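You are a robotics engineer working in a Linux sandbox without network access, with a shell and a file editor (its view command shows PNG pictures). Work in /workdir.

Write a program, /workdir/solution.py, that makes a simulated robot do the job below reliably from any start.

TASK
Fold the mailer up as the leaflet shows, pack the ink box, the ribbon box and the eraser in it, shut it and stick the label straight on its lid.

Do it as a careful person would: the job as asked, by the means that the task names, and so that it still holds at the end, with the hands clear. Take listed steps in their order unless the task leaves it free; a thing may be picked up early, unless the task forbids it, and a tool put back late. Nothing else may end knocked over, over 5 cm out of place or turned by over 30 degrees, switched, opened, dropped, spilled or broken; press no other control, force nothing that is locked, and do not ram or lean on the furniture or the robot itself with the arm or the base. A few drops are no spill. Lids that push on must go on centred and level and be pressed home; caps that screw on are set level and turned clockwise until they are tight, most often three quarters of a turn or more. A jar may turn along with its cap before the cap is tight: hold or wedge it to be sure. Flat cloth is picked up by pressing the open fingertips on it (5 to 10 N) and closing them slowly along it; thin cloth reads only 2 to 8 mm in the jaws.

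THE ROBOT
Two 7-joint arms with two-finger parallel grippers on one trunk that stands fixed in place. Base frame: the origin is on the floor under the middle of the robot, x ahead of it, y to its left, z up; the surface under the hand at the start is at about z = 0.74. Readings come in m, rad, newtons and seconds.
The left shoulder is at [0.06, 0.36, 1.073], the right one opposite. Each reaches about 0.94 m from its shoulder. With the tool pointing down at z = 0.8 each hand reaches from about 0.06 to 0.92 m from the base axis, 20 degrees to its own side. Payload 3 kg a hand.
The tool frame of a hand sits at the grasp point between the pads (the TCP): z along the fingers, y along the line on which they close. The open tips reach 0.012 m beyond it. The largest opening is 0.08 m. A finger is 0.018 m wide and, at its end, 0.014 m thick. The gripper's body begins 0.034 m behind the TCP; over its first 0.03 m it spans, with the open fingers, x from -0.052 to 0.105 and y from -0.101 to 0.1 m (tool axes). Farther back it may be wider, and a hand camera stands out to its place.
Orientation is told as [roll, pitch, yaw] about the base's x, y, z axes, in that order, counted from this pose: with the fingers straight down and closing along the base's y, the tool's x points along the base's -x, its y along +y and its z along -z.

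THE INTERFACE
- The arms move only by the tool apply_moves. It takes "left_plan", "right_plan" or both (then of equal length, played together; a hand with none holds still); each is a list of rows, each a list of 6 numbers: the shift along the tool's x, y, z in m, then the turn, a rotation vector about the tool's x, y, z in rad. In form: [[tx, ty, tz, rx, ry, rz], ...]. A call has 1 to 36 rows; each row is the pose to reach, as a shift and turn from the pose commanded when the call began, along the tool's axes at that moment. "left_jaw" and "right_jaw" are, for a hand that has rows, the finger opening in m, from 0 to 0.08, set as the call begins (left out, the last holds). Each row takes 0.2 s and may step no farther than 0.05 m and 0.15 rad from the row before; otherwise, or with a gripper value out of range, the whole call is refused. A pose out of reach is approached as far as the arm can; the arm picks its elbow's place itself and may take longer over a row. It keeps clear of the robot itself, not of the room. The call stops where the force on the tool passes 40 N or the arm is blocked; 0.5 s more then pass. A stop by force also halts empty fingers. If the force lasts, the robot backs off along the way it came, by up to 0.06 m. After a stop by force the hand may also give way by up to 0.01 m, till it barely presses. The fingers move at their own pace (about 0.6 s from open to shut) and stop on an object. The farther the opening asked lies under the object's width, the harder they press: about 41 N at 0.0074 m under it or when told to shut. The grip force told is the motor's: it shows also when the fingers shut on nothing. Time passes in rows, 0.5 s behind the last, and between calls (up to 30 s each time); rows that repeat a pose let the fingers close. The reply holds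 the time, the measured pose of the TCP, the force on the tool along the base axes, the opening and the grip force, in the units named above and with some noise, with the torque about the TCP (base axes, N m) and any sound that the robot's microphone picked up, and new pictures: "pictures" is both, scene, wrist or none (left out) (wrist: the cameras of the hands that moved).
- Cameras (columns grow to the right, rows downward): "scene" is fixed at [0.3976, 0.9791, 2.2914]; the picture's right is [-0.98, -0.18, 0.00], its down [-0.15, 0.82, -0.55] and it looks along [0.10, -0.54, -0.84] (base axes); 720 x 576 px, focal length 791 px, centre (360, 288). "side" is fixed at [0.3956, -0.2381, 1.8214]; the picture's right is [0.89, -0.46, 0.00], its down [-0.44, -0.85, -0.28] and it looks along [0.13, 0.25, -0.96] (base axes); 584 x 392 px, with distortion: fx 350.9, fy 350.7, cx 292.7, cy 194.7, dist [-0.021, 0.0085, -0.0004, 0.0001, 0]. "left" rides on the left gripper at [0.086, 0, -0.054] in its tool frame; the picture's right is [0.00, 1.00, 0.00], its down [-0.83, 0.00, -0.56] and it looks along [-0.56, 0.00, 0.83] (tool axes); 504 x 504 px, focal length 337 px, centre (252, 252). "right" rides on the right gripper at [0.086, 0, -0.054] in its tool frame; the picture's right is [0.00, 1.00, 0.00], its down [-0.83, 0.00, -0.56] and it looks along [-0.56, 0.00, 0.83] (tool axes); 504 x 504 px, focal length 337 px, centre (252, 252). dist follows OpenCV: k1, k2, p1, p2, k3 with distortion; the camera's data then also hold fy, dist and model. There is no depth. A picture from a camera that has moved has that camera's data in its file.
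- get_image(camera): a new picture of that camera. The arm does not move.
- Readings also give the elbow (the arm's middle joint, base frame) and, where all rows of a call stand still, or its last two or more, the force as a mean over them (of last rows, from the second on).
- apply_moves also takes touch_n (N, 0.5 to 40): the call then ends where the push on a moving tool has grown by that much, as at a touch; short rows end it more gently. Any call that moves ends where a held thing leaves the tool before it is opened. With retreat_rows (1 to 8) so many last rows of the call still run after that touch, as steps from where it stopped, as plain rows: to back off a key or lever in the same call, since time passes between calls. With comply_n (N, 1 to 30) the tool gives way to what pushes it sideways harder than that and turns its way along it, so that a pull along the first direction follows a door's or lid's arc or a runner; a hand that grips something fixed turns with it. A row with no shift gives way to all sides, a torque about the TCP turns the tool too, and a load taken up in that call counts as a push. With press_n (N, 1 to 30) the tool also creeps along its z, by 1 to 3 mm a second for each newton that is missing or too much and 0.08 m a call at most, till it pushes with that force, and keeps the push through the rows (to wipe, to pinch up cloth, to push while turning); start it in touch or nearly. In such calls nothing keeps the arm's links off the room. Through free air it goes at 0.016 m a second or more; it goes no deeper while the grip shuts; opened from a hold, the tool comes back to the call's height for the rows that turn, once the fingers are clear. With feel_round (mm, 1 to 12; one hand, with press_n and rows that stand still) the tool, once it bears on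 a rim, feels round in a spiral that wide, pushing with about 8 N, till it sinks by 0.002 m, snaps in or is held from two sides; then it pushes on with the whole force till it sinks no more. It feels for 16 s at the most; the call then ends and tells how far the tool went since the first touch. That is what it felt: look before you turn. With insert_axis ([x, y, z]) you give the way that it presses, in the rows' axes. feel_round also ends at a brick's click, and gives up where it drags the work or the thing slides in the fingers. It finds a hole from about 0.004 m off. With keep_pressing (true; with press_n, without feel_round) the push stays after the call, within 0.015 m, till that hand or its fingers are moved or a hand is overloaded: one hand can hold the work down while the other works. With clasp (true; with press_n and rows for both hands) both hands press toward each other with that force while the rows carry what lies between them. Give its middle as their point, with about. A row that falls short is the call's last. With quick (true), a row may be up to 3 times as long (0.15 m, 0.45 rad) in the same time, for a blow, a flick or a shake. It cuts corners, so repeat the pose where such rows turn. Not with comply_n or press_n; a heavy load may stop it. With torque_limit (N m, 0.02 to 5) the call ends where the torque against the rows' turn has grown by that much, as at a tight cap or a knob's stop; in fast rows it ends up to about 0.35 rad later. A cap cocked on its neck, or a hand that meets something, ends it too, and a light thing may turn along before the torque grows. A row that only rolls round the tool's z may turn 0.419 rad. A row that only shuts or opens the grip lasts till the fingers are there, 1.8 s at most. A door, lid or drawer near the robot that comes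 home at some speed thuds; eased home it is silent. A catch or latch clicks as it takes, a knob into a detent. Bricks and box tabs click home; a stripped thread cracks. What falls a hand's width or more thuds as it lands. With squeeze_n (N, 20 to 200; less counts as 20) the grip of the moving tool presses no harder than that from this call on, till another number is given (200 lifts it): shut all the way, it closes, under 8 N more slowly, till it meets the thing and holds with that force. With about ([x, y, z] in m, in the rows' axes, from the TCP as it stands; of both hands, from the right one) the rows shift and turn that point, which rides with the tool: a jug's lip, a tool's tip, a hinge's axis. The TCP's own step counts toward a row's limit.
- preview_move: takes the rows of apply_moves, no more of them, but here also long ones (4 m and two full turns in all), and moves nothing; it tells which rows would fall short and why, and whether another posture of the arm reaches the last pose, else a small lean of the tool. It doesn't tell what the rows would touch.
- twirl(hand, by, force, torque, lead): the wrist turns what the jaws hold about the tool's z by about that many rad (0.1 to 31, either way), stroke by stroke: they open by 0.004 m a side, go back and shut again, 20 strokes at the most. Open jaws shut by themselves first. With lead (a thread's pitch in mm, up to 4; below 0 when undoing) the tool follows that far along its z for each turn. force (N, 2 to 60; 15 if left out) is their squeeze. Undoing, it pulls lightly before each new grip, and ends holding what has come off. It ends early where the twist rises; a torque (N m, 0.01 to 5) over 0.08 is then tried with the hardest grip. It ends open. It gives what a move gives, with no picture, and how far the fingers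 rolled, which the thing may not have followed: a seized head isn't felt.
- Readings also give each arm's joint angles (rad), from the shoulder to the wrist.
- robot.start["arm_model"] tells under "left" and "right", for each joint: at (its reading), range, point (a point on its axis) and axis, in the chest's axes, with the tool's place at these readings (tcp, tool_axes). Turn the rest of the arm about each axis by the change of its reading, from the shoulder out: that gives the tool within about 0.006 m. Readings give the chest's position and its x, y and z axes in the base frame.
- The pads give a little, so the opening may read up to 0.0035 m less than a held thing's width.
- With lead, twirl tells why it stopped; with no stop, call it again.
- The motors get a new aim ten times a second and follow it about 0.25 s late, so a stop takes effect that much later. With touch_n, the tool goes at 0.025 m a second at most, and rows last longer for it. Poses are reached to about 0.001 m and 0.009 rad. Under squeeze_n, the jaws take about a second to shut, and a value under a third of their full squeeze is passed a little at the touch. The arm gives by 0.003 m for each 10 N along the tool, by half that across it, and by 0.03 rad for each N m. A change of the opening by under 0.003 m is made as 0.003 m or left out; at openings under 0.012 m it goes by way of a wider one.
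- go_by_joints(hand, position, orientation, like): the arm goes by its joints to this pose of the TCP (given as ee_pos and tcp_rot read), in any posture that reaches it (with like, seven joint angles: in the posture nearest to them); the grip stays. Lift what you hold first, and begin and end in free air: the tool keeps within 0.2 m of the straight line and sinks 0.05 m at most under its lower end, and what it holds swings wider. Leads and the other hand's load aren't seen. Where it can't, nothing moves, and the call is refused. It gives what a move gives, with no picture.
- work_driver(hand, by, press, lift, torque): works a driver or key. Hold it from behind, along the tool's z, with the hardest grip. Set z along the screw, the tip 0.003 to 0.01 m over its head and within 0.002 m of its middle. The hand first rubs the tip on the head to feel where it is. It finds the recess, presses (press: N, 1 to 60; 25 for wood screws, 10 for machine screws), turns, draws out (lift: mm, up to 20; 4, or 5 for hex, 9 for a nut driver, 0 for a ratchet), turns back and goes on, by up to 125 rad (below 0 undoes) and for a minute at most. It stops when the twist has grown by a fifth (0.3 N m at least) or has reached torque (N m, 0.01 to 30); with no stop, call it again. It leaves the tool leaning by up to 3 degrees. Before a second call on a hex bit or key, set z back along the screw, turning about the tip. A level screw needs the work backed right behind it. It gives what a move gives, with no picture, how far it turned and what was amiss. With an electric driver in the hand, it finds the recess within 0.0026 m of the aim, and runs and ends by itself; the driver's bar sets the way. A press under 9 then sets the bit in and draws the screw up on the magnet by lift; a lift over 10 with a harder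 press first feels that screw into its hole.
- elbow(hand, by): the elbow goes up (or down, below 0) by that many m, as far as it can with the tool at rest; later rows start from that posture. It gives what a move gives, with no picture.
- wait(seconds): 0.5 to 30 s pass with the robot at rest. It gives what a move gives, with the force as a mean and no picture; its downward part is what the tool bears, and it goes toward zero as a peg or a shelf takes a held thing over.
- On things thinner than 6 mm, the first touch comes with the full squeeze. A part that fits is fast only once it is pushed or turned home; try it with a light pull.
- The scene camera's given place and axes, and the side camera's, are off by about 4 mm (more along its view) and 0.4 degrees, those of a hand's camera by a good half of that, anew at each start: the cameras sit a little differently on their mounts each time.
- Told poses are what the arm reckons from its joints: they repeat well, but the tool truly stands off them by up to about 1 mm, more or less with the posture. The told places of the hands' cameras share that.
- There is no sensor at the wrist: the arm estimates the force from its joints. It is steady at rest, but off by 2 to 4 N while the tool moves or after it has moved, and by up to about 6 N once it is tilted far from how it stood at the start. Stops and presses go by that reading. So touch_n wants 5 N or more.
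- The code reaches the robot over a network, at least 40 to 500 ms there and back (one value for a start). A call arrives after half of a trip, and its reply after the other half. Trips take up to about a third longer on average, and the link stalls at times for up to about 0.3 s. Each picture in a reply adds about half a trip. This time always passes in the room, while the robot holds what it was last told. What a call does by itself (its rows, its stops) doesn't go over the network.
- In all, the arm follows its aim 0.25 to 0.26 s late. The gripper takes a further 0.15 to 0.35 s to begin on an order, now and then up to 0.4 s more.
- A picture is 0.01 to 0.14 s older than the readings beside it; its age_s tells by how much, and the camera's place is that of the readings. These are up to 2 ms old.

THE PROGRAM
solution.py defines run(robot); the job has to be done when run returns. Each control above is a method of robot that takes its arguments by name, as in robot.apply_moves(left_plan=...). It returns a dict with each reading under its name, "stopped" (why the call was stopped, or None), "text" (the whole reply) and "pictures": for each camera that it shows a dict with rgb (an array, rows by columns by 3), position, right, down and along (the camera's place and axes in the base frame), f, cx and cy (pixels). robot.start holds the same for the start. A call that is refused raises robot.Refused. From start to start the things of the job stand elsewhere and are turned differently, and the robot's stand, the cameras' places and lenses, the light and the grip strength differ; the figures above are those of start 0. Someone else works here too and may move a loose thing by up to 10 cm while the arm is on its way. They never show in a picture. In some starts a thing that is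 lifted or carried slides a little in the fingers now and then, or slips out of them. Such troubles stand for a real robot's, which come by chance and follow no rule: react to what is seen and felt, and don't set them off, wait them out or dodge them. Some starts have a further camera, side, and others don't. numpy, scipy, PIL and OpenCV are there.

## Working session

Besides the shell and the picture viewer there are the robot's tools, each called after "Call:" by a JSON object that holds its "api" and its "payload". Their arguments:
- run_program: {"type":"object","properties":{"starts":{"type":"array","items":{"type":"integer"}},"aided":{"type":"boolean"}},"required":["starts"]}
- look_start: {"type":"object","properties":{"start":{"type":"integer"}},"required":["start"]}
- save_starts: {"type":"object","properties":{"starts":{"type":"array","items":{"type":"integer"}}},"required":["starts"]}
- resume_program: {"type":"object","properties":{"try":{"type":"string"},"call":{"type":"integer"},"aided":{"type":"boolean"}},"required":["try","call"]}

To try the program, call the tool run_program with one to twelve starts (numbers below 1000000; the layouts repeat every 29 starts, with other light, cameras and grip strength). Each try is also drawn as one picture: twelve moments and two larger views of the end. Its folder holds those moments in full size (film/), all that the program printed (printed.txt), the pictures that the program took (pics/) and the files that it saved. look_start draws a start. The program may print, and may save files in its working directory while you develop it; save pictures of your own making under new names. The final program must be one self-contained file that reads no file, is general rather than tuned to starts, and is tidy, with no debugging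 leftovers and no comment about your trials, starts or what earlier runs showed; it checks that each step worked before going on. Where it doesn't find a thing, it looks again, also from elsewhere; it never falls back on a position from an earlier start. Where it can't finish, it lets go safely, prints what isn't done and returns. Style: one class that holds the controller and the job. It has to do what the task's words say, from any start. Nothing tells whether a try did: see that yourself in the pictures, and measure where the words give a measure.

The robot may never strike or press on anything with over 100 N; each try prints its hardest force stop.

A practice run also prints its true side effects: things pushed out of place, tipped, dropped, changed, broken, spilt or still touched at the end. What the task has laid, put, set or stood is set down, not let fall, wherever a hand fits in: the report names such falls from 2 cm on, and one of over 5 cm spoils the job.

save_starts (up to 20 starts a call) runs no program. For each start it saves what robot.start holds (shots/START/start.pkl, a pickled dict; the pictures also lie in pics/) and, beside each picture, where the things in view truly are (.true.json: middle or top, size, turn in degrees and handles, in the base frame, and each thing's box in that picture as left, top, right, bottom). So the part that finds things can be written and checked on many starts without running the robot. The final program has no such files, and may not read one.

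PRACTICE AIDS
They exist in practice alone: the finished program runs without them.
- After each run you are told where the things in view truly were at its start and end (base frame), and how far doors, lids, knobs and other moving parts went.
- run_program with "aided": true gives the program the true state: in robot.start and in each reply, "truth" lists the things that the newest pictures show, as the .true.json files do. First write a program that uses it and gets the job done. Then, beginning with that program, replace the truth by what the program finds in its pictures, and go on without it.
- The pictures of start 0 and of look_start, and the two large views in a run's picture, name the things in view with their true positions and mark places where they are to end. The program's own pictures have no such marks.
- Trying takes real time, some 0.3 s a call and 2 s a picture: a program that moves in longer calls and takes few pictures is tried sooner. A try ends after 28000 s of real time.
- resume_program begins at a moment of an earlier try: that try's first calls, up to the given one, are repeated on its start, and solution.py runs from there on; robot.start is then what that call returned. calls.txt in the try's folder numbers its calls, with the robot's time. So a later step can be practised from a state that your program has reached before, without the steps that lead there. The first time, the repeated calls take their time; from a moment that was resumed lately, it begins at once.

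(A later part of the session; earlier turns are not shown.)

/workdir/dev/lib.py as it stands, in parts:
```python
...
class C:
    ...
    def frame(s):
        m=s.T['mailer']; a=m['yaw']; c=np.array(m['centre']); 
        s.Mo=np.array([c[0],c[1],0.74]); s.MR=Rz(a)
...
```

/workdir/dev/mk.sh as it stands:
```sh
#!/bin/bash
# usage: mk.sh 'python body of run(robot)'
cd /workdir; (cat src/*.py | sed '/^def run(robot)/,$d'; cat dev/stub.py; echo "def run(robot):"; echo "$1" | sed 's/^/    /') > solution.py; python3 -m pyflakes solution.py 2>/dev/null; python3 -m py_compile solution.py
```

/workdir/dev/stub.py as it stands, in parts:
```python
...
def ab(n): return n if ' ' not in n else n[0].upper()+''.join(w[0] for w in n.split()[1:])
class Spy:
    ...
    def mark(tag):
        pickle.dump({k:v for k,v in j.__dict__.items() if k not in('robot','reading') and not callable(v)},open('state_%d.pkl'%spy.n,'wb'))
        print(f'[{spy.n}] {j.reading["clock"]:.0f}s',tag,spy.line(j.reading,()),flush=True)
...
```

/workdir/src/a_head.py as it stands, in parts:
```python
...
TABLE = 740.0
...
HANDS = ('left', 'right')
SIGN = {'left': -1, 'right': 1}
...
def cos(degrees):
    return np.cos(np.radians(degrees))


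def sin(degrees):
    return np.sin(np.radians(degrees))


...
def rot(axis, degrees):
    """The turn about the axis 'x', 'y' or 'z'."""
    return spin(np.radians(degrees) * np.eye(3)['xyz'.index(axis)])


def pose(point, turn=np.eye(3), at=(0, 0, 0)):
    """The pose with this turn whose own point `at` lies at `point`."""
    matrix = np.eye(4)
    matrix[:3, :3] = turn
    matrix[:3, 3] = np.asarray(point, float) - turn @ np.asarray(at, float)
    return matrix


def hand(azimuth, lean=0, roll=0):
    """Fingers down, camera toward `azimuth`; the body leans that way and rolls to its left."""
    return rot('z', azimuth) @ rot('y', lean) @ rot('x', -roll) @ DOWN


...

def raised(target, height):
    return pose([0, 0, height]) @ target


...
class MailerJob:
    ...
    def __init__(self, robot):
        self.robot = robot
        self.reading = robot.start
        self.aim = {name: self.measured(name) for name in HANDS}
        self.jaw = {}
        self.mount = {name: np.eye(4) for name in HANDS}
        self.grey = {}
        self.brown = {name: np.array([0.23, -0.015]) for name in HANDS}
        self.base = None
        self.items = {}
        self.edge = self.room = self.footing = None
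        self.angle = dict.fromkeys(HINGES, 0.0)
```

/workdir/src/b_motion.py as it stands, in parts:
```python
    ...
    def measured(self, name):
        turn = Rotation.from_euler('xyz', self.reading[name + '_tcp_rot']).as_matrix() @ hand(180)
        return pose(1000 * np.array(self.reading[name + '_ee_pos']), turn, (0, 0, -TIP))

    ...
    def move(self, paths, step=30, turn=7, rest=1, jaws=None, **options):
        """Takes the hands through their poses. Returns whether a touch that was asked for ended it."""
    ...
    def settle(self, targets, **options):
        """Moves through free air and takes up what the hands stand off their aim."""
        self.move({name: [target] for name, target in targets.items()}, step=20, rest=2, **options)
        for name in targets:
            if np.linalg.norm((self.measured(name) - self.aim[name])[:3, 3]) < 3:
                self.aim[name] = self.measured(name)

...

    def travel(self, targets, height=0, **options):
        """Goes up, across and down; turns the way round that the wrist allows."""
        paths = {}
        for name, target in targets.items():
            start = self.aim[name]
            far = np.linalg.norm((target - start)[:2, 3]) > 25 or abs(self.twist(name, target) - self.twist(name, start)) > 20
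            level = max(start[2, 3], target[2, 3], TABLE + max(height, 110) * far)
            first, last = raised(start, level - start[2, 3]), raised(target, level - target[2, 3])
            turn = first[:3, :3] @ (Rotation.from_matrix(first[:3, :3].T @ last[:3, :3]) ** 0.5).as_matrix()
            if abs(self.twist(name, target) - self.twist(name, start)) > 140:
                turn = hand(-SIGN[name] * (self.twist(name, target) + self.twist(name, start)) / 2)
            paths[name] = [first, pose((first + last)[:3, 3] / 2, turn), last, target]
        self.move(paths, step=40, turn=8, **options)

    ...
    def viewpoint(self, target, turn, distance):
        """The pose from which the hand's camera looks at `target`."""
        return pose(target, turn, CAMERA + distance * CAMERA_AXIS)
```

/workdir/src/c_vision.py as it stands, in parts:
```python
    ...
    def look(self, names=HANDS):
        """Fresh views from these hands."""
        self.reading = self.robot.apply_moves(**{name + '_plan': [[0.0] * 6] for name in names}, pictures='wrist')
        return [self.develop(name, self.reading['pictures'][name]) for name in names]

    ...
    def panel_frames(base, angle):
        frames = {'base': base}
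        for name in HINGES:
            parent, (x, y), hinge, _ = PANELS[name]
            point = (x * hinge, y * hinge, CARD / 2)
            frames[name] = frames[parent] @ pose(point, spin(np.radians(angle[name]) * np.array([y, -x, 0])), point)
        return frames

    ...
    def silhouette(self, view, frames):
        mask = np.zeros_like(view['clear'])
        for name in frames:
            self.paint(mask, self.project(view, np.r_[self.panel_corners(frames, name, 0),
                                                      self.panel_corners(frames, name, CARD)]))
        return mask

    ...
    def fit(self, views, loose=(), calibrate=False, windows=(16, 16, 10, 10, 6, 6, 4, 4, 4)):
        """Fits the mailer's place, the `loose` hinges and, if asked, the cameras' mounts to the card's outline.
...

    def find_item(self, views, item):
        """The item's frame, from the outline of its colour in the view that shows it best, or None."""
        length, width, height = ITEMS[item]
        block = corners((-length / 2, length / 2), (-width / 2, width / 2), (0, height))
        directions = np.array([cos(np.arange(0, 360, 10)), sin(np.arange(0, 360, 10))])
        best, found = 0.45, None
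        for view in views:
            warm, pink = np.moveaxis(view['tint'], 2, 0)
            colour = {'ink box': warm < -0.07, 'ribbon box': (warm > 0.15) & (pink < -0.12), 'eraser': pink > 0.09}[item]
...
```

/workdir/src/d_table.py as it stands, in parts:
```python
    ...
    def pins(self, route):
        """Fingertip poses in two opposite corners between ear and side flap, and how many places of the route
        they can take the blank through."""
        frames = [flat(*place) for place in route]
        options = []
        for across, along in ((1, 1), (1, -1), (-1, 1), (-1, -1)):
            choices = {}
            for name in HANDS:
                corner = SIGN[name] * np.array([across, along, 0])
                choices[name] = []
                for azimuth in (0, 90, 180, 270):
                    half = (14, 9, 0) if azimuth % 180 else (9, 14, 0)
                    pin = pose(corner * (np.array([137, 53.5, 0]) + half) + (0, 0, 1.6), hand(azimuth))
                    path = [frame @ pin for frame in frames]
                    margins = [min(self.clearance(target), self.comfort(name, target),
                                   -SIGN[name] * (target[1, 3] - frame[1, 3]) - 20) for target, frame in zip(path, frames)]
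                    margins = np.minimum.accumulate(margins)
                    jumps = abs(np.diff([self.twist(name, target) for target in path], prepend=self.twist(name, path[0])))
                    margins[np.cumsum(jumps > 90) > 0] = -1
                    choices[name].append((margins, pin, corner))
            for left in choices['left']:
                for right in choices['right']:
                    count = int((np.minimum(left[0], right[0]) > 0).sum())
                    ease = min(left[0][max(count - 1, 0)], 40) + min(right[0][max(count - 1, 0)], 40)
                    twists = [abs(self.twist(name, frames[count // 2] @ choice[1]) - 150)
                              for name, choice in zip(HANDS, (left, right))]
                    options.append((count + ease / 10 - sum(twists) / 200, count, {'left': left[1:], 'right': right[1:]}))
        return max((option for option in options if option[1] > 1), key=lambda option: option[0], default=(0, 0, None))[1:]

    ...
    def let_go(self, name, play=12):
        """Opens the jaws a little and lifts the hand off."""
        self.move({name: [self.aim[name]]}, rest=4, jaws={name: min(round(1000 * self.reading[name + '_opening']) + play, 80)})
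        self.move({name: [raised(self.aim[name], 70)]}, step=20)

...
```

```bash
cd /workdir; for r in 057 064 065 068 072; do echo == $r; sed -n '/def run/,$p' runs/${r}_*/solution.py; done; cut -c1-140 runs/057_*/printed.txt;  cut -c1-140 runs/064_*/printed.txt | tail -32
```

```text
== 057
def run(robot):
    c=C(robot); c.Mo=np.array([.4548,-.0145,.74]); c.MR=Rz(-84.4)
    side_c(c,1); side_d(c,1)
== 064
def run(robot):
    c=C(robot); c.load(62); s=-1; y=-15
    h='left'; M=lambda L:[mir(s,p) for p in L]
    mv=lambda L,**k: c.m(**{h:M(L)},**k)
    K=lambda x,z,r: at([x,y,z],Ry(r)@H(-90,-6),[0,0,-47])
    def pr(t):
        a=[c.now['mailer left '+n]['now'] for n in('outer wall','wall top','inner wall')]
        print(t,np.round(c.F(h)),'z%.1f o%.1f g%.0f'%(c.tip(h)[2],c.last[h+'_opening']*1e3,c.last[h+'_grasp_force']),np.round(a,1),round(sum(a),1),'click' in c.last['text'])
    pr('0')
    mv([K(92,66,24),K(91,61,22),K(87,60,10),K(84,57,0),K(82,54,0)],step=.0015,turn=.04,hold=2); pr('flip')
    for x,z,r,g in((85,61,0,24),(88,64,0,16),(90,66,0,12),(90,66,0,8),(90,62,0,8),(90,59,0,8),(90,57,0,8),(90,55,0,8),(90,53,0,8),(90,55,-3,8),(90,55,-6,8)):
        mv([K(x,z,r)],step=.0015,turn=.04,hold=3,**{h+'_jaw':g/1000}); pr(f'{z} {r} {g}')
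        if 'click' in c.last['text']: break
    mv([K(90,60,0)],**{h+'_jaw':0.03},hold=4); pr('open')
== 065
def run(robot):
    c=C(robot); c.load(64); s=-1; y=-15
    h='left'; M=lambda L:[mir(s,p) for p in L]
    mv=lambda L,**k: c.m(**{h:M(L)},**k)
    K=lambda x,z,r: at([x,y,z],Ry(r)@H(-90,-6),[0,0,-47])
    mv([K(90,54,0)],step=.002,hold=2); ang(c,'home',h)
    mv([K(90,130,0),([200,-20,150],H(-45))])
    tuck(c,-1); wing(c,-1)
== 068
def run(robot):
    c=C(robot); c.load(67)
    p,R=c.cmd['left']; d=c.MR@[-.08,0,0]
    c.move(left=(p+d,R),step=.008,hold=2); c.Mo=c.Mo+d; ang(c,'moved','left')
    wing(c,1,back=15)
    # lid forward with both pinches
    R=H(0,60)
    c.m(right=[LF(0,58,1,52,R,[-9,0,0])]*4+[LF(0,70,1,52,R,[-9,0,0]),LF(0,130,1,82,R,[-9,0,0])],right_jaw=.03,step=.015); ang(c,'rel')
    c.pic('scene')
== 072
def run(robot):
    c=C(robot); c.load(68); R=H(0); x=30; g=40; bk=[0,g/2+14,0]
    c.m(right=[([200,50,200],H(0,20)),([x,58,200],R),([x,58,145],R),([x,50,135],R),([x,44,122],R)],right_jaw=.036,step=.012); ang(c,'V')
    unwing(c,-1)
    c.m(left=[([-200,0,180],H(180,15))]); ang(c,'free'); c.frame()
    for b,t,l in((10,140,6),(20,140,12),(30,138,18),(40,135,20),(48,132,20),(55,130,20),(60,129,20),(64,128,20)):
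        p,g=Vpose(b,t,l); c.m(right=[p],step=.004,turn=.05,hold=2,right_jaw=round(g)/1000); ang(c,f'{b} {t} g{g:.0f}')
    c.pic('scene')
    c.m(left=[([-65,0,150],H(180,15)),([-65,0,100],H(180,15))],left_jaw=0)
    c.m(left=[([-65,0,90],H(180,15))],step=.003); ang(c,'L','left')
    p,Rr=c.cmd['right']; c.move(right=[(p-Rr[:,2]*.03,Rr),(p-Rr[:,2]*.03+[0,0,.04],Rr)],step=.005); c.m(right=([170,-20,170],R)); ang(c,'R up')
    for z in(80,70,64,61,58,55):
        c.m(left=[([-65,-10,z],H(180,15))],step=.002,hold=2); ang(c,z,'left')
    c.m(left=[([-65,-10,z],H(180,15)) for z in(62,70,90,130)],step=.005,hold=2); ang(c,'up','left')
    c.wait(3); ang(c,'w','left'); c.pic('scene')
[2] drag [ 73 -17  25] [ 9 -2 21] M(-1,3,1 y-84 t0) B=59 F=92 Lbe=74 Lfe=76 Lo=1 Rbe=90 Rfe=92 Ri=119 Ro=90 Rt=12  q 0.2 0.2 0.1 ez 1.31
[3] open [ 72 -18  25] [ 6 -2 21] M(-2,3,1 y-84 t0) B=59 F=92 Lbe=74 Lfe=76 Lo=1 Rbe=90 Rfe=93 Ri=119 Ro=90 Rt=12  q 0.2 0.2 0.1 ez 1.31
[4] drag [ 70 -18  25] [ 5 -3 19] M(-4,3,1 y-84 t0) B=59 F=92 Lbe=74 Lfe=76 Rbe=91 Rfe=96 Ri=121 Ro=91 Rt=11  q 0.2 0.2 0.1 ez 1.31
[6] free [ 70 -18  25] [ 5 -3 19] M(-4,3,1 y-84 t0) B=59 F=91 Lbe=74 Lfe=76 Rbe=91 Rfe=98 Ri=121 Ro=91 Rt=11  q 0.2 0.2 0.1 ez 1.31
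[8] B [-84  70  40] [ 3  2 -2] M(-5,3,1 y-84 t0) B=81 F=90 Lbe=74 Rbe=93 Rfe=100 Ri=121 Ro=91 Rt=11 lid=18  q 0.6 1.3 -3.0 ez 1.25
[-85.  70.  46.]
[9] B [-84  67  39] [ 2  2 -2] M(-5,3,1 y-84 t0) B=84 F=89 Lbe=74 Rbe=93 Rfe=97 Ri=121 Ro=91 Rt=11 lid=18  q 0.6 1.3 -3.0 ez 1.25
[10] flip [ 68 -17  16] [ 5  1 22] M(-13,2,1 y-83 t0) B=84 F=84 Lbe=74 Rbe=91 Rfe=91 Ri=74 Ro=91 Rt=88 lid=14  q -0.1 0.4 0.6 ez 1.32
[11] 61 0 24 23.8 [ 68 -19  16] [-1  3  6] M(-15,1,1 y-83 t0) B=83 F=83 Lbe=74 Rbe=90 Rfe=90 Ri=76 Ro=90 Rt=87 lid=14  q -0.1 0.4 0.6 ez 1.3
[12] 64 0 16 17.5 [ 71 -20  17] [-2  0  2] M(-16,1,1 y-84 t0) B=83 F=82 Lbe=74 Rbe=89 Rfe=89 Ri=93 Ro=89 Rt=77 lid=14  q -0.1 0.4 0.6 ez 1.3
(left the tool)
[14] 66 0 12 10.9 [ 72 -20  19] [-2  1  0] M(-16,1,2 y-84 t0) B=82 F=81 Lbe=74 Rbe=90 Rfe=90 Ri=108 Ro=90 Rt=69 lid=14  q -0.1 0.4 0.5 ez 1.
[15] 66 0 8 9.4 [ 72 -20  19] [-2  1  0] M(-18,-0,2 y-84 t0) B=83 F=81 Lbe=74 Rbe=90 Rfe=90 Ri=111 Ro=90 Rt=69 lid=14  q -0.1 0.4 0.5 ez 1.3
[16] 62 0 8 9.4 [ 72 -20  18] [-1 -2  8] M(-17,1,1 y-84 t0) B=83 F=81 Lbe=74 Rbe=90 Rfe=90 Ri=111 Ro=90 Rt=69 lid=14  q -0.1 0.4 0.6 ez 1.32
[17] 58 0 8 9.4 [ 72 -19  18] [ 1 -5 18] M(-17,1,2 y-84 t0) B=83 F=82 Lbe=74 Rbe=90 Rfe=90 Ri=109 Ro=90 Rt=71 lid=14  q -0.1 0.4 0.6 ez 1.32
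[18] 54 0 8 9.7 [ 72 -19  17] [ 3 -4 24] M(-18,1,2 y-84 t0) B=83 F=82 Lbe=74 Rbe=90 Rfe=90 Ri=103 Ro=90 Rt=76 lid=14  q -0.1 0.4 0.6 ez 1.32
[19] 51 0 8 9.7 [ 72 -18  16] [ 2 -6 29] M(-18,2,2 y-84 t0) B=86 F=82 Lbe=74 Rbe=90 Rfe=90 Ri=98 Ro=90 Rt=83 lid=12  heard: click q -0.1 0.4
['heard: click']
[20] open [ 72 -20  23] [-1  0 -1] M(-15,4,2 y-81 t0) B=87 F=88 Lbe=74 Rbe=89 Rfe=89 Ri=98 Ro=90 Rt=82 lid=12  q -0.1 0.4 0.5 ez 1.33
state 396.9 396.9
0 [-3. -1.  3.] z30.6 o46.4 g2 [ 89.4   4.4 120.5] 214.3 False
flip [-7. -1. 22.] z15.1 o45.6 g0 [90.5 87.  75.7] 253.2 False
61 0 24 [1. 2. 7.] z15.9 o23.8 g0 [89.4 85.5 79. ] 253.9 False
(left the tool)
64 0 16 [2. 1. 3.] z17.7 o16.0 g1 [ 89.3  71.6 100.4] 261.3 False
66 0 12 [ 3. -0. -1.] z18.4 o12.1 g1 [ 89.8  68.9 108.5] 267.2 False
66 0 8 [ 1. -2. -1.] z18.5 o9.0 g14 [ 90.1  67.9 112.1] 270.1 False
62 0 8 [-2. -5. 10.] z18.5 o9.0 g14 [ 90.1  67.8 112.1] 270.0 False
59 0 8 [-4. -7. 18.] z17.4 o9.4 g14 [ 90.2  70.2 109.9] 270.3 False
57 0 8 [-5. -8. 21.] z16.9 o9.4 g14 [ 90.   74.7 105.5] 270.2 False
55 0 8 [-6. -6. 24.] z16.5 o9.4 g14 [ 90.   80.1 100.3] 270.4 True
open [ 1. -1.  9.] z16.3 o30.4 g0 [90.4 80.7 99.6] 270.7 False
```

```bash
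cd /workdir; python3 - <<'E'
s=open('src/b_motion.py').read()
s=s.replace('''            level = max(start[2, 3], target[2, 3], TABLE + max(height, 110) * far)
            first, last = raised(start, level - start[2, 3]), raised(target, level - target[2, 3])
''','''            first, last = (raised(end, max(TABLE + height - end[2, 3], 0) * far) for end in (start, target))
''').replace("def travel(self, targets, height=0, **options)","def travel(self, targets, height=110, **options)")
open('src/b_motion.py','w').write(s)
s=open('src/d_table.py').read()
s=s.replace("(0, 0, 1.6), hand(azimuth)","(0, 0, 1.9), hand(azimuth)")
open('src/d_table.py','w').write(s)
s=open('src/a_head.py').read()
s=s.replace('''        self.base = None
''','''        self.base = None
        self.main, self.other = 'right', 'left'
''')
s=s.replace('''def raised(''','''def polar(radius, degrees, across=0):
    """The point at `radius` along a ray and `across` behind it (clockwise)."""
    return np.array([radius * cos(degrees) + across * sin(degrees), radius * sin(degrees) - across * cos(degrees)])


def raised(''')
open('src/a_head.py','w').write(s)
s=open('src/c_vision.py').read()
s=s.replace('''    def find_item(''','''    def overlap(self, views, angle):
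        """How well the model with these hinge angles covers the card in the views."""
        frames = self.panel_frames(self.base, {**self.angle, **angle})
        return sum((2 * view['card'][self.silhouette(view, frames) & view['clear'] > 0] - 1).sum() for view in views)

    def find_item(''')
open('src/c_vision.py','w').write(s)
E
cat > src/e_fold.py <<'E'
    # ---------------------------------------------------------------- working on the mailer
    # The steps are written for the right hand as the main one; they are mirrored when the left hand leads.

    def lead(self, name):
        self.main, self.other = name, HANDS[1 - HANDS.index(name)]

    def placed(self, local):
        """The world pose for one given in the mailer's frame."""
        sign = SIGN[self.main]
        return self.base @ np.diag([sign, 1, 1, 1]) @ local @ np.diag([1, sign, 1, 1])

    def local(self, target):
        sign = SIGN[self.main]
        return np.diag([sign, 1, 1, 1]) @ np.linalg.inv(self.base) @ target @ np.diag([1, sign, 1, 1])

    def tip(self, name):
        return self.local(self.measured(name))[:3, 3]

    def force(self, name):
        force = self.reading.get(name + '_mean force', self.reading[name + '_wrist_force'])
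        return self.base[:3, :3].T @ force * (SIGN[self.main], 1, 1)

    def go(self, name, *path, jaw=None, **options):
        """Moves one hand through poses in the mailer's frame."""
        return self.move({name: [self.placed(target) for target in path]},
                         jaws=None if jaw is None else {name: jaw}, **options)

    def approach(self, name, target, height=110, jaw=None):
        self.travel({name: self.placed(target)}, height, jaws=None if jaw is None else {name: jaw})

    def nudge(self, name, shift, **options):
        return self.go(name, pose(shift) @ self.local(self.aim[name]), **options)

    def lift(self, name, height):
        self.settle({name: raised(self.aim[name], height)})

    def feel(self, name, direction, force, first, stiffness, limit):
        """Creeps in a direction until the hand pushes with `force`. Returns the force that the hand then feels."""
        before, gone, step = self.force(name), 0, first
        while gone <= limit:
            self.nudge(name, step * np.array(direction), step=1.5, rest=3)
            gone += step
            felt = self.force(name) - before
            push = -felt @ direction
            if push > 0.8 * force:
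                return felt
            step = (force - push) / stiffness if push > 2 else np.clip(force / stiffness, 2, 4)
        raise RuntimeError('nothing was felt where the card should be')

    def hold_down(self, name, force):
        """Presses the card below the fingertips onto the table and stays."""
        x, y, z = self.feel(name, (0, 0, -1), force, first=8, stiffness=2, limit=25)
        self.nudge(name, (x / 5, y / 5, (z - force) / 2 - np.hypot(x, y) / 4), step=3, rest=2)

    def touch_table(self, name, at):
        """Lowers the fingertips, posed by at(height), onto the table. Returns the height that they read there."""
        self.go(name, *[at(height) for height in (18, 11, 7, 5, 3.8, 3, *np.arange(2.6, -1.7, -0.3))], rest=2)
        return self.tip(name)[2]

    def bite(self, name, at, direction, reach, force):
        """Sets the back of a finger, posed by at(distance from the hinge, height), against the edge of a flat panel.
        Returns the table's height and the distance that keeps up the push."""
        floor = self.touch_table(name, lambda height: at(reach + 7, height)) + 0.3
        self.go(name, at(reach + 7, floor), at(reach + 7, floor), at(reach + 3, floor), step=2, rest=3)
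        self.feel(name, direction, force, first=3, stiffness=3, limit=12)
        return floor, reach - (self.local(self.aim[name]) - at(reach, floor))[:3, 3] @ direction

    def watch(self):
        """Views of the mailer from both sides."""
        self.travel({name: self.base @ self.viewpoint((0, 40, 30), hand(90 - 90 * SIGN[name]), 340) for name in HANDS},
                    height=190, jaws=dict.fromkeys(HANDS, 80))
        return self.look()

    def inspect(self, expected=None, loose=()):
        """Looks at the mailer and measures its place and the `loose` hinges. The `expected` hinges are searched for
        from flat on."""
        expected = expected or {}
        self.angle.update(expected)
        views = self.watch()
        self.fit(views, [*loose, *expected], windows=(16, 16, 10, 10))
        for hinge, angle in expected.items():
            self.angle[hinge] = max([self.angle[hinge], *np.linspace(0, angle, 8)],
                                    key=lambda guess: self.overlap(views, {hinge: guess}) - 0.3 * abs(guess - angle))
        agreement = self.fit(views, [*loose, *expected], windows=(10, 10, 6, 6, 4, 4, 4))
        self.mark('inspect %.2f ' % agreement + ' '.join('%s=%.0f' % (ab(h), self.angle[h]) for h in [*loose, *expected]) + ' |')
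        return views

    def calibrate(self):
        """Finds how the cameras sit on the hands, from views of the flat blank from several sides."""
        views = self.watch()
        for name in HANDS:
            self.lead(name)
            self.travel({self.main: self.placed(self.viewpoint((0, 40, 0), hand(-165), 330)),
                         self.other: self.placed(self.viewpoint((-250, 40, 0), hand(-90, -20), 330))},
                        jaws=dict.fromkeys(HANDS, 80))
            views += self.look()
        if self.fit(views, calibrate=True, windows=(12, 12, 8, 8, 6, 6, 4, 4, 4, 4)) < 0.5:
            raise RuntimeError('the blank does not look as it should')
        self.mark('calibrated')

    def fold_front(self):
        """Lifts the front wall by its edge and creases it well beyond upright."""
        self.lead('right')

        def edge(distance, height):
            return pose([55, -51.5 - distance, height], hand(0), (0, -16, 0))

        def face(distance, height, lean=0):
            return pose([55, -51.5 - distance, height], hand(-90, lean), (-9, 0, 0))

        self.travel({'right': self.placed(pose([150, -140, 90], hand(0))),
                     'left': self.placed(pose([-20, 100, 100], hand(90, 15)))}, jaws={'right': 4, 'left': 80})
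        self.go('left', pose([-15, 18, 12], hand(90, 20)))
        self.hold_down('left', 24)
        floor = 0.8
        if self.angle['front'] < 9:
            self.go('right', edge(63, 30))
            floor, radius = self.bite('right', edge, (0, 1, 0), 56, 8)
            self.go('right', *[edge(*polar(radius, angle) + (0, floor)) for angle in range(4, 37, 4)], rest=0)
            self.go('right', *[edge(distance, floor + radius * sin(36)) for distance in (56, 70)], step=4)
        self.go('right', face(75, 30), face(62, floor + 2))
        self.go('right', *[face(54 * cos(angle), floor + max(2, 54 * sin(angle) - 9), np.interp(angle, [25, 65], [0, 15]))
                           for angle in range(10, 66, 5)], step=6)
        arc = [face(*polar(np.interp(angle, [70, 100, 140], [46, 38, 28]), angle, 1.5) + (0, 1.5), 20)
               for angle in range(72, 140, 6)]
        self.go('right', *arc, step=10, rest=2)
        self.go('right', *arc[::-2], face(60, 90, 10))
        self.lift('left', 100)
        self.inspect({'front': 68})

    def raise_back(self):
        """Lifts the lid by the tuck flap's edge until lid and back wall stay off the table."""
        self.lead('right')

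        def edge(distance, height):
            return pose([-10, 51.5 + distance, height], hand(-90), (9, 0, 0))

        def about_lid(angle, radius):
            return edge(*polar(radius, angle) + (56.8, floor))

        def beneath(angle, radius, drop):
            return edge(radius * cos(angle), max(3, radius * sin(angle) - drop))

        self.travel({'left': self.placed(pose([-60, 220, 130], hand(-90))),
                     'right': self.placed(pose([0, -15, 100], hand(-90)))}, jaws={'left': 0, 'right': 80})
        self.go('left', edge(213, 60))
        self.go('right', pose([0, -15, 14], hand(-90)))
        self.hold_down('right', 20)
        if self.angle['lid'] + self.angle['back'] < 5:
            floor, radius = self.bite('left', edge, (0, -1, 0), 206.5, 6)
            radius -= 56.8
            self.go('left', *[about_lid(angle, radius - angle / 40) for angle in (1, 2, 3, *range(4, 37, 2))], rest=0)
            self.go('left', *[about_lid(angle, radius + (36 - angle) / 3) for angle in range(34, 5, -3)], edge(215, 12), step=20)
        self.go('left', edge(213, 6), edge(211, 3), edge(206, 3), step=3)
        self.go('left', *[beneath(angle, np.interp(angle, [15, 30, 55], [205, 206.5, 208]), 17.5)
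                          for angle in (5, 6, 8, 10, 12, 14, 16, 18, 21, 24, 27, 30, 35, 40, 45, 50, 55)])
        self.go('left', *[beneath(angle, 210, 22) for angle in range(55, 24, -5)], edge(215, 60))
        self.lift('right', 90)

    def fold_back(self):
        """Swings the lid over the base, which creases the back wall."""
        self.lead('right')

        def finger(distance, height, azimuth=-45):
            return pose([-40, 51.5 + distance, height], hand(azimuth), (9, 14, 0))

        self.approach('right', pose([178, 0, 10], hand(0, 12)), jaw=70)
        self.hold_down('right', 24)
        self.go('left', finger(215, 50, -90), finger(212, 25, -90))
        self.go('left', *[finger(*polar(207, angle) - (0, 32), np.interp(angle, [35, 70], [-90, -45]))
                          for angle in range(18, 81, 5)])
        arc = [finger(*polar(174, angle, 1.5) + (0, 1.5)) for angle in (85, 92, 100, 110, 120, 130, 138, 145, 152, 157)]
        self.go('left', *arc, step=15, rest=2)
        self.go('left', *arc[::-2], finger(*polar(174, 70)), finger(*polar(174, 60)), finger(120, 230))
        self.lift('right', 90)
        self.angle['lid'] = 18
        self.inspect({'back': 67}, ['front', 'lid', 'tuck'])

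    def fold_ears(self, side):
        """Creases both ears of one side inward while the other hand holds the opposite side flap down."""
        self.lead(side)
        sweep = (0, 15, 30, 45, 60, 75, 90, 105, 120, 135, 145)

        def back_ear(angle):
            turn = (rot('x', np.interp(angle, [0, 90], [0, 5])) @ rot('y', np.interp(angle, [15, 60, 90], [30, 10, 0]))
                    @ hand(-min(angle, 90)))
            x, y = polar(np.interp(angle, [0, 90, 145], [24, 27, 28]), angle, 1.5)
            return pose([90 + x, np.interp(angle, [0, 30, 90, 135], [78, 62, 60, 61]) - y,
                         np.interp(angle, [0, 45, 90, 120], [28, 30, 25, 21])], turn, (-9, -25, 0))

        def front_ear(angle):
            azimuth = np.interp(angle, [30, 90], [-135, -90])
            x, y = polar(np.interp(angle, [0, 90, 145], [30, 32, 36]), angle, 1.5 + 9 * abs(sin(angle - azimuth)))
            return pose([90 + x, y - np.interp(angle, [0, 30, 90, 135], [82, 62, 60, 61]), 20], hand(azimuth), (0, -35, 0))

        self.travel({self.other: self.placed(pose([-178, 0, 10], hand(180, 12))),
                     self.main: self.placed(pose([200, 90, 200], hand(-20, 10)))}, height=190, jaws={self.other: 70, self.main: 50})
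        self.hold_down(self.other, 24)
        self.go(self.main, *[pose(shift) @ back_ear(0) for shift in ((70, 0, 60), (40, 0, 8), (15, 0, 2), (0, 0, 0))])
        self.go(self.main, *map(back_ear, sweep), step=8, rest=2)
        self.go(self.main, back_ear(120), pose([10, -10, 10]) @ back_ear(105), pose([90, -5, 90], hand(-90, 8)), step=15)
        self.go(self.main, *[pose(shift) @ front_ear(0) for shift in ((0, -5, 70), (0, -5, 15), (0, 0, 0))], jaw=70)
        self.go(self.main, *map(front_ear, sweep), step=8, rest=2)
        self.go(self.main, front_ear(120), pose([10, 0, 10]) @ front_ear(90), pose([15, 0, 70]) @ front_ear(90), step=15)
        self.lift(self.other, 90)
        self.inspect({f'{side} front ear': 75, f'{side} back ear': 75}, ['front', 'back', 'lid', 'tuck'])

    def hold_front(self):
        """The other hand pinches the front wall upright and presses it down."""
        turn = hand(180, 8)
        middle = -51.5 - 25 * cos(self.angle['front'])
        self.travel({self.other: self.placed(pose([-66, middle, 110], turn)),
                     self.main: self.placed(pose([215, -22, 110], hand(-90)))}, height=190, jaws={self.other: 70, self.main: 4})
        self.go(self.other, pose([-66, middle, 45], turn), pose([-66, middle, 24], turn))
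        self.go(self.other, pose([-66, -51.5, 24], turn), jaw=0, step=3, rest=5)
        if not 0.8 < 1000 * self.reading[self.other + '_opening'] < 6:
            raise RuntimeError('the front wall was not caught')
        self.nudge(self.other, (0, 0, -6), step=2, rest=2)

    def fold_inner(self):
        """Lifts the inner wall by its edge and folds it back onto the outer wall."""
        def edge(distance, height, y=-22):
            return pose([153.7 + distance, y, height], hand(-90), (0, 16, 0))

        self.go(self.main, edge(64, 80), edge(64, 30), jaw=4)
        floor, radius = self.bite(self.main, edge, (-1, 0, 0), 56.3, 8)
        self.go(self.main, *[edge(*polar(radius, angle) + (0, floor)) for angle in range(3, 52, 3)],
                *[edge(*polar(radius + (51 - angle) / 4, angle) + (0, floor)) for angle in range(48, 11, -4)],
                edge(66, 10), edge(62, 3))
        self.go(self.main, *[edge(54 * cos(angle), max(3, floor + 54 * sin(angle) - 9)) for angle in range(10, 71, 5)], step=6)
        self.go(self.main, *[edge(*polar(np.interp(angle, [70, 120], [42, 48]), angle, 3) + (-1.5, 5),
                                  np.interp(angle, [80, 130], [-22, 0])) for angle in range(76, 173, 6)], rest=2)
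        self.go(self.main, *[pose([x, 0, z], hand(-90)) for x, z in ((135, 32), (158, 52), (180, 62), (182, 80))])

    @staticmethod
    def astride(x, z, roll, at=(0, 0, 0), lean=-12):
        """A pose with the jaws across the side wall, rolled outward."""
        return pose([x, -15, z], rot('y', roll) @ hand(-90, lean), at)

    def raise_outer(self):
        """Raises the outer wall by the inner one, pushes it upright, and ends with the palm over its ridge."""
        def pinched(angle):
            roll = np.interp(angle, [10, 70], [0, 14])
            return self.astride(*polar(63.8, angle) + polar(20.5, 90 + roll) + (93.3, 1.5), -roll)

        def pad(x, z, roll, gap=80, lean=-12):
            return self.astride(x, z, roll, (0, -gap / 2, 0), lean)

        upright = polar(49, 88) + (93.3, 1.5)
        self.go(self.main, *[self.astride(160, z, 0) for z in (80, 79, 78, 60, 35, 25, 22)], jaw=40)
        self.go(self.main, self.astride(157, 22, 0), jaw=0, rest=4)
        self.go(self.main, *map(pinched, range(4, 77, 4)))
        self.go(self.main, pad(113, 83, -14, 20), jaw=20, rest=3)
        self.go(self.main, pad(140, 84, 0, 50), pad(160, 70, 20), pad(160, 40, 35), pad(150, 23, 35), jaw=80, step=12)
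        self.go(self.main, *[pad(*polar(49, angle) + (93.3, 1.5), 35) for angle in range(28, 90, 4)])
        self.go(self.main, *[pad(*upright, 35, gap) for gap in (68, 56, 50)], jaw=50, rest=3)
        self.go(self.main, pad(95, 44, 30, 46, -6), pad(95, 30, 26, 46, -6), pad(94, 21, 24, 46, -6), jaw=46, step=5, rest=3)

    def palm(self, *path, **options):
        """Moves the main hand's palm over the ridge; each step is (x, z, roll)."""
        self.go(self.main, *[self.astride(*step, (0, 0, -47), -6) for step in path], step=1.5, turn=2, **options)
        return 'click' in self.reading['text']

    def steady_walls(self):
        """The side wall jams the front ear, so that the other hand can leave the front wall and push the back one upright."""
        held = pose([0, 1.5, 0]) @ pose(self.tip(self.other), rot('x', -3) @ hand(180, 8))
        self.go(self.other, held)
        self.palm((92, 66, 24), (91, 62, 23), (88, 61.5, 22), rest=2)
        self.go(self.other, held, jaw=20, rest=2)
        self.aim[self.other] = self.measured(self.other)
        self.palm((85, 61.5, 21), rest=2)
        self.go(self.other, pose(held[:3, 3] - (0, 1.5, 0), hand(180, 8)), jaw=45)
        self.go(self.other, pose([-66, -55, 75], hand(180, 8)), pose([-120, -55, 90], hand(180, 8)))
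        self.go(self.other, pose([-230, 0, 130], hand(170, 8)), pose([-230, 140, 130], hand(120, 15)),
                pose([-85, 160, 85], hand(90, 35)), pose([-85, 115, 46], hand(90, 35)), jaw=80, rest=0)
        self.go(self.other, pose([-85, 62, 46], hand(90, 35)), step=6, rest=2)

    def latch(self, x):
        """With the ridge flipped over at x, draws the inner wall in and presses its tab into the base's slot."""
        for dx, z, gap in ((-4, 61, 24), (-1, 64, 16), (0, 66, 12), (0, 66, 8)):
            self.palm((x + dx, z, 0), jaw=gap, rest=3)
        clicked = any(self.palm((x, z, 0), rest=3) for z in (60, 57, 55, 53, 51))
        self.palm((x, 58, 0), jaw=30, rest=4)
        self.palm((x, 54, 0), rest=2)
        return clicked

    def tip_lid_back(self):
        """The other hand bends the lid backward, out of the wrists' way."""
        def finger(angle):
            y, z = polar(125, 90 - angle, -16)
            return pose([-60, 53 + y, 58 + z], hand(180))

        self.go(self.other, pose([-85, 115, 46], hand(90, 35)), pose([-85, 160, 85], hand(90, 35)),
                pose([-220, 140, 190], hand(130, 15)), pose([-200, -15, 190], hand(180)), pose([-60, -15, 190], hand(180)), jaw=0)
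        self.go(self.other, *map(finger, range(-10, 71, 10)))
        self.go(self.other, *map(finger, range(60, -1, -20)), pose([-160, 0, 190], hand(180)))

    def fold_side(self, side):
        self.lead(side)
        first = side == 'right'
        self.hold_front()
        self.fold_inner()
        self.raise_outer()
        if first:
            self.steady_walls()
            self.palm((79, 60, 10), (72, 57, 0), (67, 54, 0), (68, 54, 0), rest=2)
            clicked = self.latch(72)
            self.base = self.base @ pose([(self.tip(side)[0] - 90) * SIGN[side], 0, 0])
            self.tip_lid_back()
        else:
            self.palm((92, 66, 24), (91, 61, 22), (87, 60, 10), (84, 57, 0), (82, 54, 0), rest=2)
            clicked = self.latch(90)
            self.let_go(self.other, 40)
        self.lift(side, 80)
        self.mark('click %s' % clicked)
        self.angle.update({'front': 89, 'back': 89, 'lid': -30, f'{side} front ear': 90, f'{side} back ear': 90,
                           f'{side} ridge': 85, f'{side} inner': 95, f'{side} outer': 90})
        self.inspect(None, ['front', 'back', 'lid', 'tuck', f'{side} outer'])

E
dev/mk.sh 'dev(robot,["make_room()","calibrate()","fold_front()","raise_back()","fold_back()","fold_ears(\"left\")","fold_ears(\"right\")","fold_side(\"right\")","fold_side(\"left\")"])'
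```

```text
(no output)
```

Call:
{"api": "run_program", "payload": {"starts": [16,1,0], "aided": true}}

```text
start 16: the program ran to its end; ended at 80 s after 35 calls; force stops 1, the hardest at 51 N; side effects: none; picture: runs/080_start16/film.png
truly, at the start (base frame, m): mailer middle [0.454, -0.014, 0.741], turned -85.0 degrees; ink box middle [0.584, 0.256, 0.749], turned -146.0 degrees; mailer inside top [0.458, -0.014, 0.743], turned -85.0 degrees; ribbon box middle [0.611, 0.391, 0.748], turned 67.0 degrees; eraser middle [0.57, -0.343, 0.748], turned -16.0 degrees; label middle [0.652, -0.262, 0.799], turned -79.0 degrees; label feeder middle [0.689, -0.254, 0.775], turned -79.0 degrees; mailer right lid wing middle [0.621, -0.103, 0.741], turned to 0.0 degrees (shut 90.0, open 0.0); mailer right back ear middle [0.542, -0.12, 0.741], turned to 0.0 degrees (shut 90.0, open 0.0); mailer right inner wall middle [0.469, -0.198, 0.741], turned to -0.0 degrees (shut 90.0, open 0.0); mailer left lid wing middle [0.604, 0.101, 0.741], turned to 0.0 degrees (shut 90.0, open 0.0); mailer right wall top middle [0.467, -0.168, 0.741], turned to -0.0 degrees (shut 90.0, open 0.0); leaflet middle [0.882, -0.057, 0.873], turned -95.0 degrees; mailer left back ear middle [0.523, 0.104, 0.741], turned to 0.0 degrees (shut 90.0, open 0.0); mailer right outer wall middle [0.464, -0.136, 0.741], turned to -0.0 degrees (shut 90.0, open 0.0); mailer left inner wall middle [0.439, 0.17, 0.741], turned to -0.0 degrees (shut 90.0, open 0.0)
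truly, at the end (base frame, m): mailer middle [0.468, 0.06, 0.742], turned -90.0 degrees; ink box middle [0.669, 0.289, 0.749], turned -146.0 degrees; mailer inside top [0.472, 0.06, 0.743], turned -90.0 degrees; ribbon box middle [0.611, 0.391, 0.748], turned 67.0 degrees; eraser middle [0.57, -0.343, 0.748], turned -16.0 degrees; label middle [0.652, -0.262, 0.799], turned -79.0 degrees; mailer left wall top middle [0.469, 0.214, 0.742], turned to 0.1 degrees (shut 90.0, open 0.0); mailer left inner wall middle [0.47, 0.245, 0.742], turned to -0.0 degrees (shut 90.0, open 0.0); mailer left outer wall middle [0.469, 0.182, 0.742], turned to -0.0 degrees (shut 90.0, open 0.0); mailer back wall middle [0.549, 0.059, 0.742], turned to -0.0 degrees (shut 90.0, open 0.0); mailer left back ear middle [0.548, 0.172, 0.742], turned to 0.0 degrees (shut 90.0, open 0.0); mailer front wall middle [0.389, 0.06, 0.742], turned to 0.0 degrees (shut 90.0, open 0.0); mailer right outer wall middle [0.468, -0.062, 0.742], turned to 0.0 degrees (shut 90.0, open 0.0); mailer left front ear middle [0.391, 0.173, 0.742], turned to 0.1 degrees (shut 90.0, open 0.0); mailer right back ear middle [0.546, -0.053, 0.742], turned to 0.0 degrees (shut 90.0, open 0.0); mailer right front ear middle [0.389, -0.052, 0.742], turned to 0.0 degrees (shut 90.0, open 0.0)
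truly, parts that move: mailer right lid wing turns from 90 (shut) to 0 (open) degrees: 0 at the start, 0 to 0 on the way, 0 at the end; mailer right back ear turns from 90 (shut) to 0 (open) degrees: 0 at the start, 0 to 0 on the way, 0 at the end; mailer right inner wall turns from 90 (shut) to 0 (open) degrees: -0 at the start, -0 to -0 on the way, -0 at the end; mailer left lid wing turns from 90 (shut) to 0 (open) degrees: 0 at the start, 0 to 0 on the way, 0 at the end; mailer right wall top turns from 90 (shut) to 0 (open) degrees: -0 at the start, -0 to -0 on the way, 0 at the end; mailer left back ear turns from 90 (shut) to 0 (open) degrees: 0 at the start, 0 to 0 on the way, 0 at the end; mailer right outer wall turns from 90 (shut) to 0 (open) degrees: -0 at the start, -0 to -0 on the way, 0 at the end; mailer left inner wall turns from 90 (shut) to 0 (open) degrees: -0 at the start, -0 to -0 on the way, -0 at the end
[29] 64s make_room()  M(-2,-2,2 y0 t0) 
FAILED calibrate() stopped in row 10 (left hand): the force on the tool passed its limit at 51 N (the readings are from after the stop) (hand on the other arm); the commanded pose is now the measured one
[35] 80s fail  M(-2,-2,2 y0 t0)  STOP stopped in row 10 (left hand): the force on the tool passed its limit at 51 N (the readings are from after the

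start 1: the program ran to its end; ended at 83 s after 35 calls; force stops 1, the hardest at 47 N; side effects: none; picture: runs/080_start1/film.png
truly, at the start (base frame, m): mailer middle [0.391, -0.034, 0.741], turned -96.0 degrees; ink box middle [0.596, 0.282, 0.749], turned -81.0 degrees; mailer inside top [0.395, -0.034, 0.743], turned -96.0 degrees; ribbon box middle [0.394, 0.29, 0.748], turned 144.0 degrees; eraser middle [0.387, -0.313, 0.748], turned 104.0 degrees; label middle [0.531, -0.258, 0.799], turned -121.0 degrees; mailer left inner wall middle [0.411, 0.15, 0.741], turned to -0.0 degrees (shut 90.0, open 0.0); mailer left wall top middle [0.407, 0.119, 0.741], turned to -0.0 degrees (shut 90.0, open 0.0); mailer left back ear middle [0.481, 0.07, 0.741], turned to 0.0 degrees (shut 90.0, open 0.0); mailer left outer wall middle [0.404, 0.088, 0.741], turned to -0.0 degrees (shut 90.0, open 0.0); label feeder middle [0.563, -0.277, 0.775], turned -121.0 degrees; mailer left lid wing middle [0.56, 0.052, 0.741], turned to 0.0 degrees (shut 90.0, open 0.0); mailer right lid wing middle [0.538, -0.153, 0.741], turned to 0.0 degrees (shut 90.0, open 0.0); mailer right back ear middle [0.457, -0.154, 0.741], turned to 0.0 degrees (shut 90.0, open 0.0); mailer left front ear middle [0.325, 0.086, 0.741], turned to -0.0 degrees (shut 90.0, open 0.0); mailer lid middle [0.549, -0.051, 0.741], turned to -0.0 degrees (shut 90.0, open 0.0)
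truly, at the end (base frame, m): mailer middle [0.376, 0.059, 0.742], turned -90.0 degrees; ink box middle [0.596, 0.282, 0.749], turned -81.0 degrees; mailer inside top [0.38, 0.059, 0.743], turned -90.0 degrees; ribbon box middle [0.463, 0.368, 0.748], turned 144.0 degrees; eraser middle [0.387, -0.313, 0.748], turned 104.0 degrees; label middle [0.531, -0.258, 0.799], turned -121.0 degrees; mailer left wall top middle [0.376, 0.213, 0.742], turned to 0.1 degrees (shut 90.0, open 0.0); mailer left outer wall middle [0.376, 0.181, 0.742], turned to 0.4 degrees (shut 90.0, open 0.0); mailer left inner wall middle [0.376, 0.244, 0.742], turned to 0.0 degrees (shut 90.0, open 0.0); mailer left back ear middle [0.455, 0.171, 0.742], turned to 0.0 degrees (shut 90.0, open 0.0); mailer back wall middle [0.456, 0.059, 0.741], turned to 0.0 degrees (shut 90.0, open 0.0); mailer front wall middle [0.296, 0.059, 0.742], turned to -0.0 degrees (shut 90.0, open 0.0); mailer right outer wall middle [0.375, -0.063, 0.742], turned to 0.1 degrees (shut 90.0, open 0.0); mailer left front ear middle [0.297, 0.172, 0.742], turned to 0.0 degrees (shut 90.0, open 0.0); mailer right back ear middle [0.454, -0.054, 0.742], turned to 0.1 degrees (shut 90.0, open 0.0); mailer right front ear middle [0.296, -0.053, 0.742], turned to 0.5 degrees (shut 90.0, open 0.0)
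truly, parts that move: mailer left inner wall turns from 90 (shut) to 0 (open) degrees: -0 at the start, -0 to -0 on the way, 0 at the end; mailer left wall top turns from 90 (shut) to 0 (open) degrees: -0 at the start, -0 to 0.1 on the way, 0.1 at the end; mailer left back ear turns from 90 (shut) to 0 (open) degrees: 0 at the start, 0 to 0 on the way, 0 at the end; mailer left outer wall turns from 90 (shut) to 0 (open) degrees: -0 at the start, -0 to 0.4 on the way, 0.4 at the end; mailer left lid wing turns from 90 (shut) to 0 (open) degrees: 0 at the start, 0 to 0 on the way, 0 at the end; mailer right lid wing turns from 90 (shut) to 0 (open) degrees: 0 at the start, 0 to 0.1 on the way, 0.1 at the end; mailer right back ear turns from 90 (shut) to 0 (open) degrees: 0 at the start, 0 to 0.1 on the way, 0.1 at the end; mailer left front ear turns from 90 (shut) to 0 (open) degrees: -0 at the start, -0 to -0 on the way, 0 at the end
[29] 64s make_room()  M(-1,2,2 y-1 t0) 
FAILED calibrate() stopped in row 9 (right hand): the force on the tool passed its limit at 47 N (the readings are from after the stop) (hand on the other arm); the commanded pose is now the measured one
[35] 83s fail  M(-1,2,2 y-1 t0)  STOP stopped in row 9 (right hand): the force on the tool passed its limit at 47 N (the readings are from after the

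start 0: the program ran to its end; ended at 83 s after 35 calls; force stops 1, the hardest at 52 N; side effects: none; picture: runs/080_start0/film.png
truly, at the start (base frame, m): mailer middle [0.45, -0.005, 0.741], turned -80.0 degrees; ink box middle [0.532, 0.395, 0.749], turned -47.0 degrees; mailer inside top [0.454, -0.004, 0.743], turned -80.0 degrees; ribbon box middle [0.711, 0.155, 0.748], turned -104.0 degrees; eraser middle [0.529, -0.412, 0.748], turned 136.0 degrees; label middle [0.637, -0.274, 0.799], turned -115.0 degrees; label feeder middle [0.671, -0.29, 0.775], turned -115.0 degrees; mailer left lid wing middle [0.59, 0.123, 0.741], turned to 0.0 degrees (shut 90.0, open 0.0); mailer left back ear middle [0.509, 0.119, 0.741], turned to 0.0 degrees (shut 90.0, open 0.0); mailer right inner wall middle [0.481, -0.187, 0.741], turned to -0.0 degrees (shut 90.0, open 0.0); mailer tuck flap middle [0.68, 0.034, 0.741], turned to -0.0 degrees (shut 90.0, open 0.0); mailer lid middle [0.607, 0.021, 0.741], turned to -0.0 degrees (shut 90.0, open 0.0); mailer right back ear middle [0.546, -0.103, 0.741], turned to 0.0 degrees (shut 90.0, open 0.0); mailer right lid wing middle [0.624, -0.08, 0.741], turned to 0.0 degrees (shut 90.0, open 0.0); mailer right wall top middle [0.476, -0.157, 0.741], turned to -0.0 degrees (shut 90.0, open 0.0); mailer right outer wall middle [0.471, -0.125, 0.741], turned to -0.0 degrees (shut 90.0, open 0.0)
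truly, at the end (base frame, m): mailer middle [0.484, 0.05, 0.742], turned -90.0 degrees; ink box middle [0.532, 0.395, 0.749], turned -47.0 degrees; mailer inside top [0.488, 0.05, 0.743], turned -90.0 degrees; ribbon box middle [0.681, 0.285, 0.748], turned -104.0 degrees; eraser middle [0.529, -0.412, 0.748], turned 136.0 degrees; label middle [0.637, -0.274, 0.799], turned -115.0 degrees; mailer left wall top middle [0.484, 0.204, 0.742], turned to 0.1 degrees (shut 90.0, open 0.0); mailer left inner wall middle [0.484, 0.235, 0.742], turned to 0.0 degrees (shut 90.0, open 0.0); mailer left outer wall middle [0.484, 0.172, 0.742], turned to -0.0 degrees (shut 90.0, open 0.0); mailer back wall middle [0.564, 0.05, 0.742], turned to -0.0 degrees (shut 90.0, open 0.0); mailer left back ear middle [0.563, 0.163, 0.742], turned to 0.0 degrees (shut 90.0, open 0.0); mailer front wall middle [0.404, 0.051, 0.742], turned to 0.0 degrees (shut 90.0, open 0.0); mailer right outer wall middle [0.484, -0.072, 0.742], turned to 0.0 degrees (shut 90.0, open 0.0); mailer left front ear middle [0.406, 0.163, 0.742], turned to 0.0 degrees (shut 90.0, open 0.0); mailer right back ear middle [0.562, -0.062, 0.742], turned to 0.4 degrees (shut 90.0, open 0.0); mailer right front ear middle [0.405, -0.062, 0.742], turned to 0.0 degrees (shut 90.0, open 0.0)
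truly, parts that move: mailer left lid wing turns from 90 (shut) to 0 (open) degrees: 0 at the start, 0 to 0 on the way, 0 at the end; mailer left back ear turns from 90 (shut) to 0 (open) degrees: 0 at the start, 0 to 0 on the way, 0 at the end; mailer right inner wall turns from 90 (shut) to 0 (open) degrees: -0 at the start, -0 to -0 on the way, 0 at the end; mailer tuck flap turns from 90 (shut) to 0 (open) degrees: -0 at the start, -0 to -0 on the way, -0 at the end; mailer lid turns from 90 (shut) to 0 (open) degrees: -0 at the start, -0 to -0 on the way, 0 at the end; mailer right back ear turns from 90 (shut) to 0 (open) degrees: 0 at the start, 0 to 0.4 on the way, 0.4 at the end; mailer right lid wing turns from 90 (shut) to 0 (open) degrees: 0 at the start, 0 to 0 on the way, 0 at the end; mailer right wall top turns from 90 (shut) to 0 (open) degrees: -0 at the start, -0 to -0 on the way, 0 at the end
[29] 67s make_room()  M(2,-2,2 y0 t0) 
FAILED calibrate() stopped in row 10 (left hand): the force on the tool passed its limit at 52 N (the readings are from after the stop) (hand on the other arm); the commanded pose is now the measured one
[35] 83s fail  M(2,-2,2 y0 t0)  STOP stopped in row 10 (left hand): the force on the tool passed its limit at 52 N (the readings are from after the
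```

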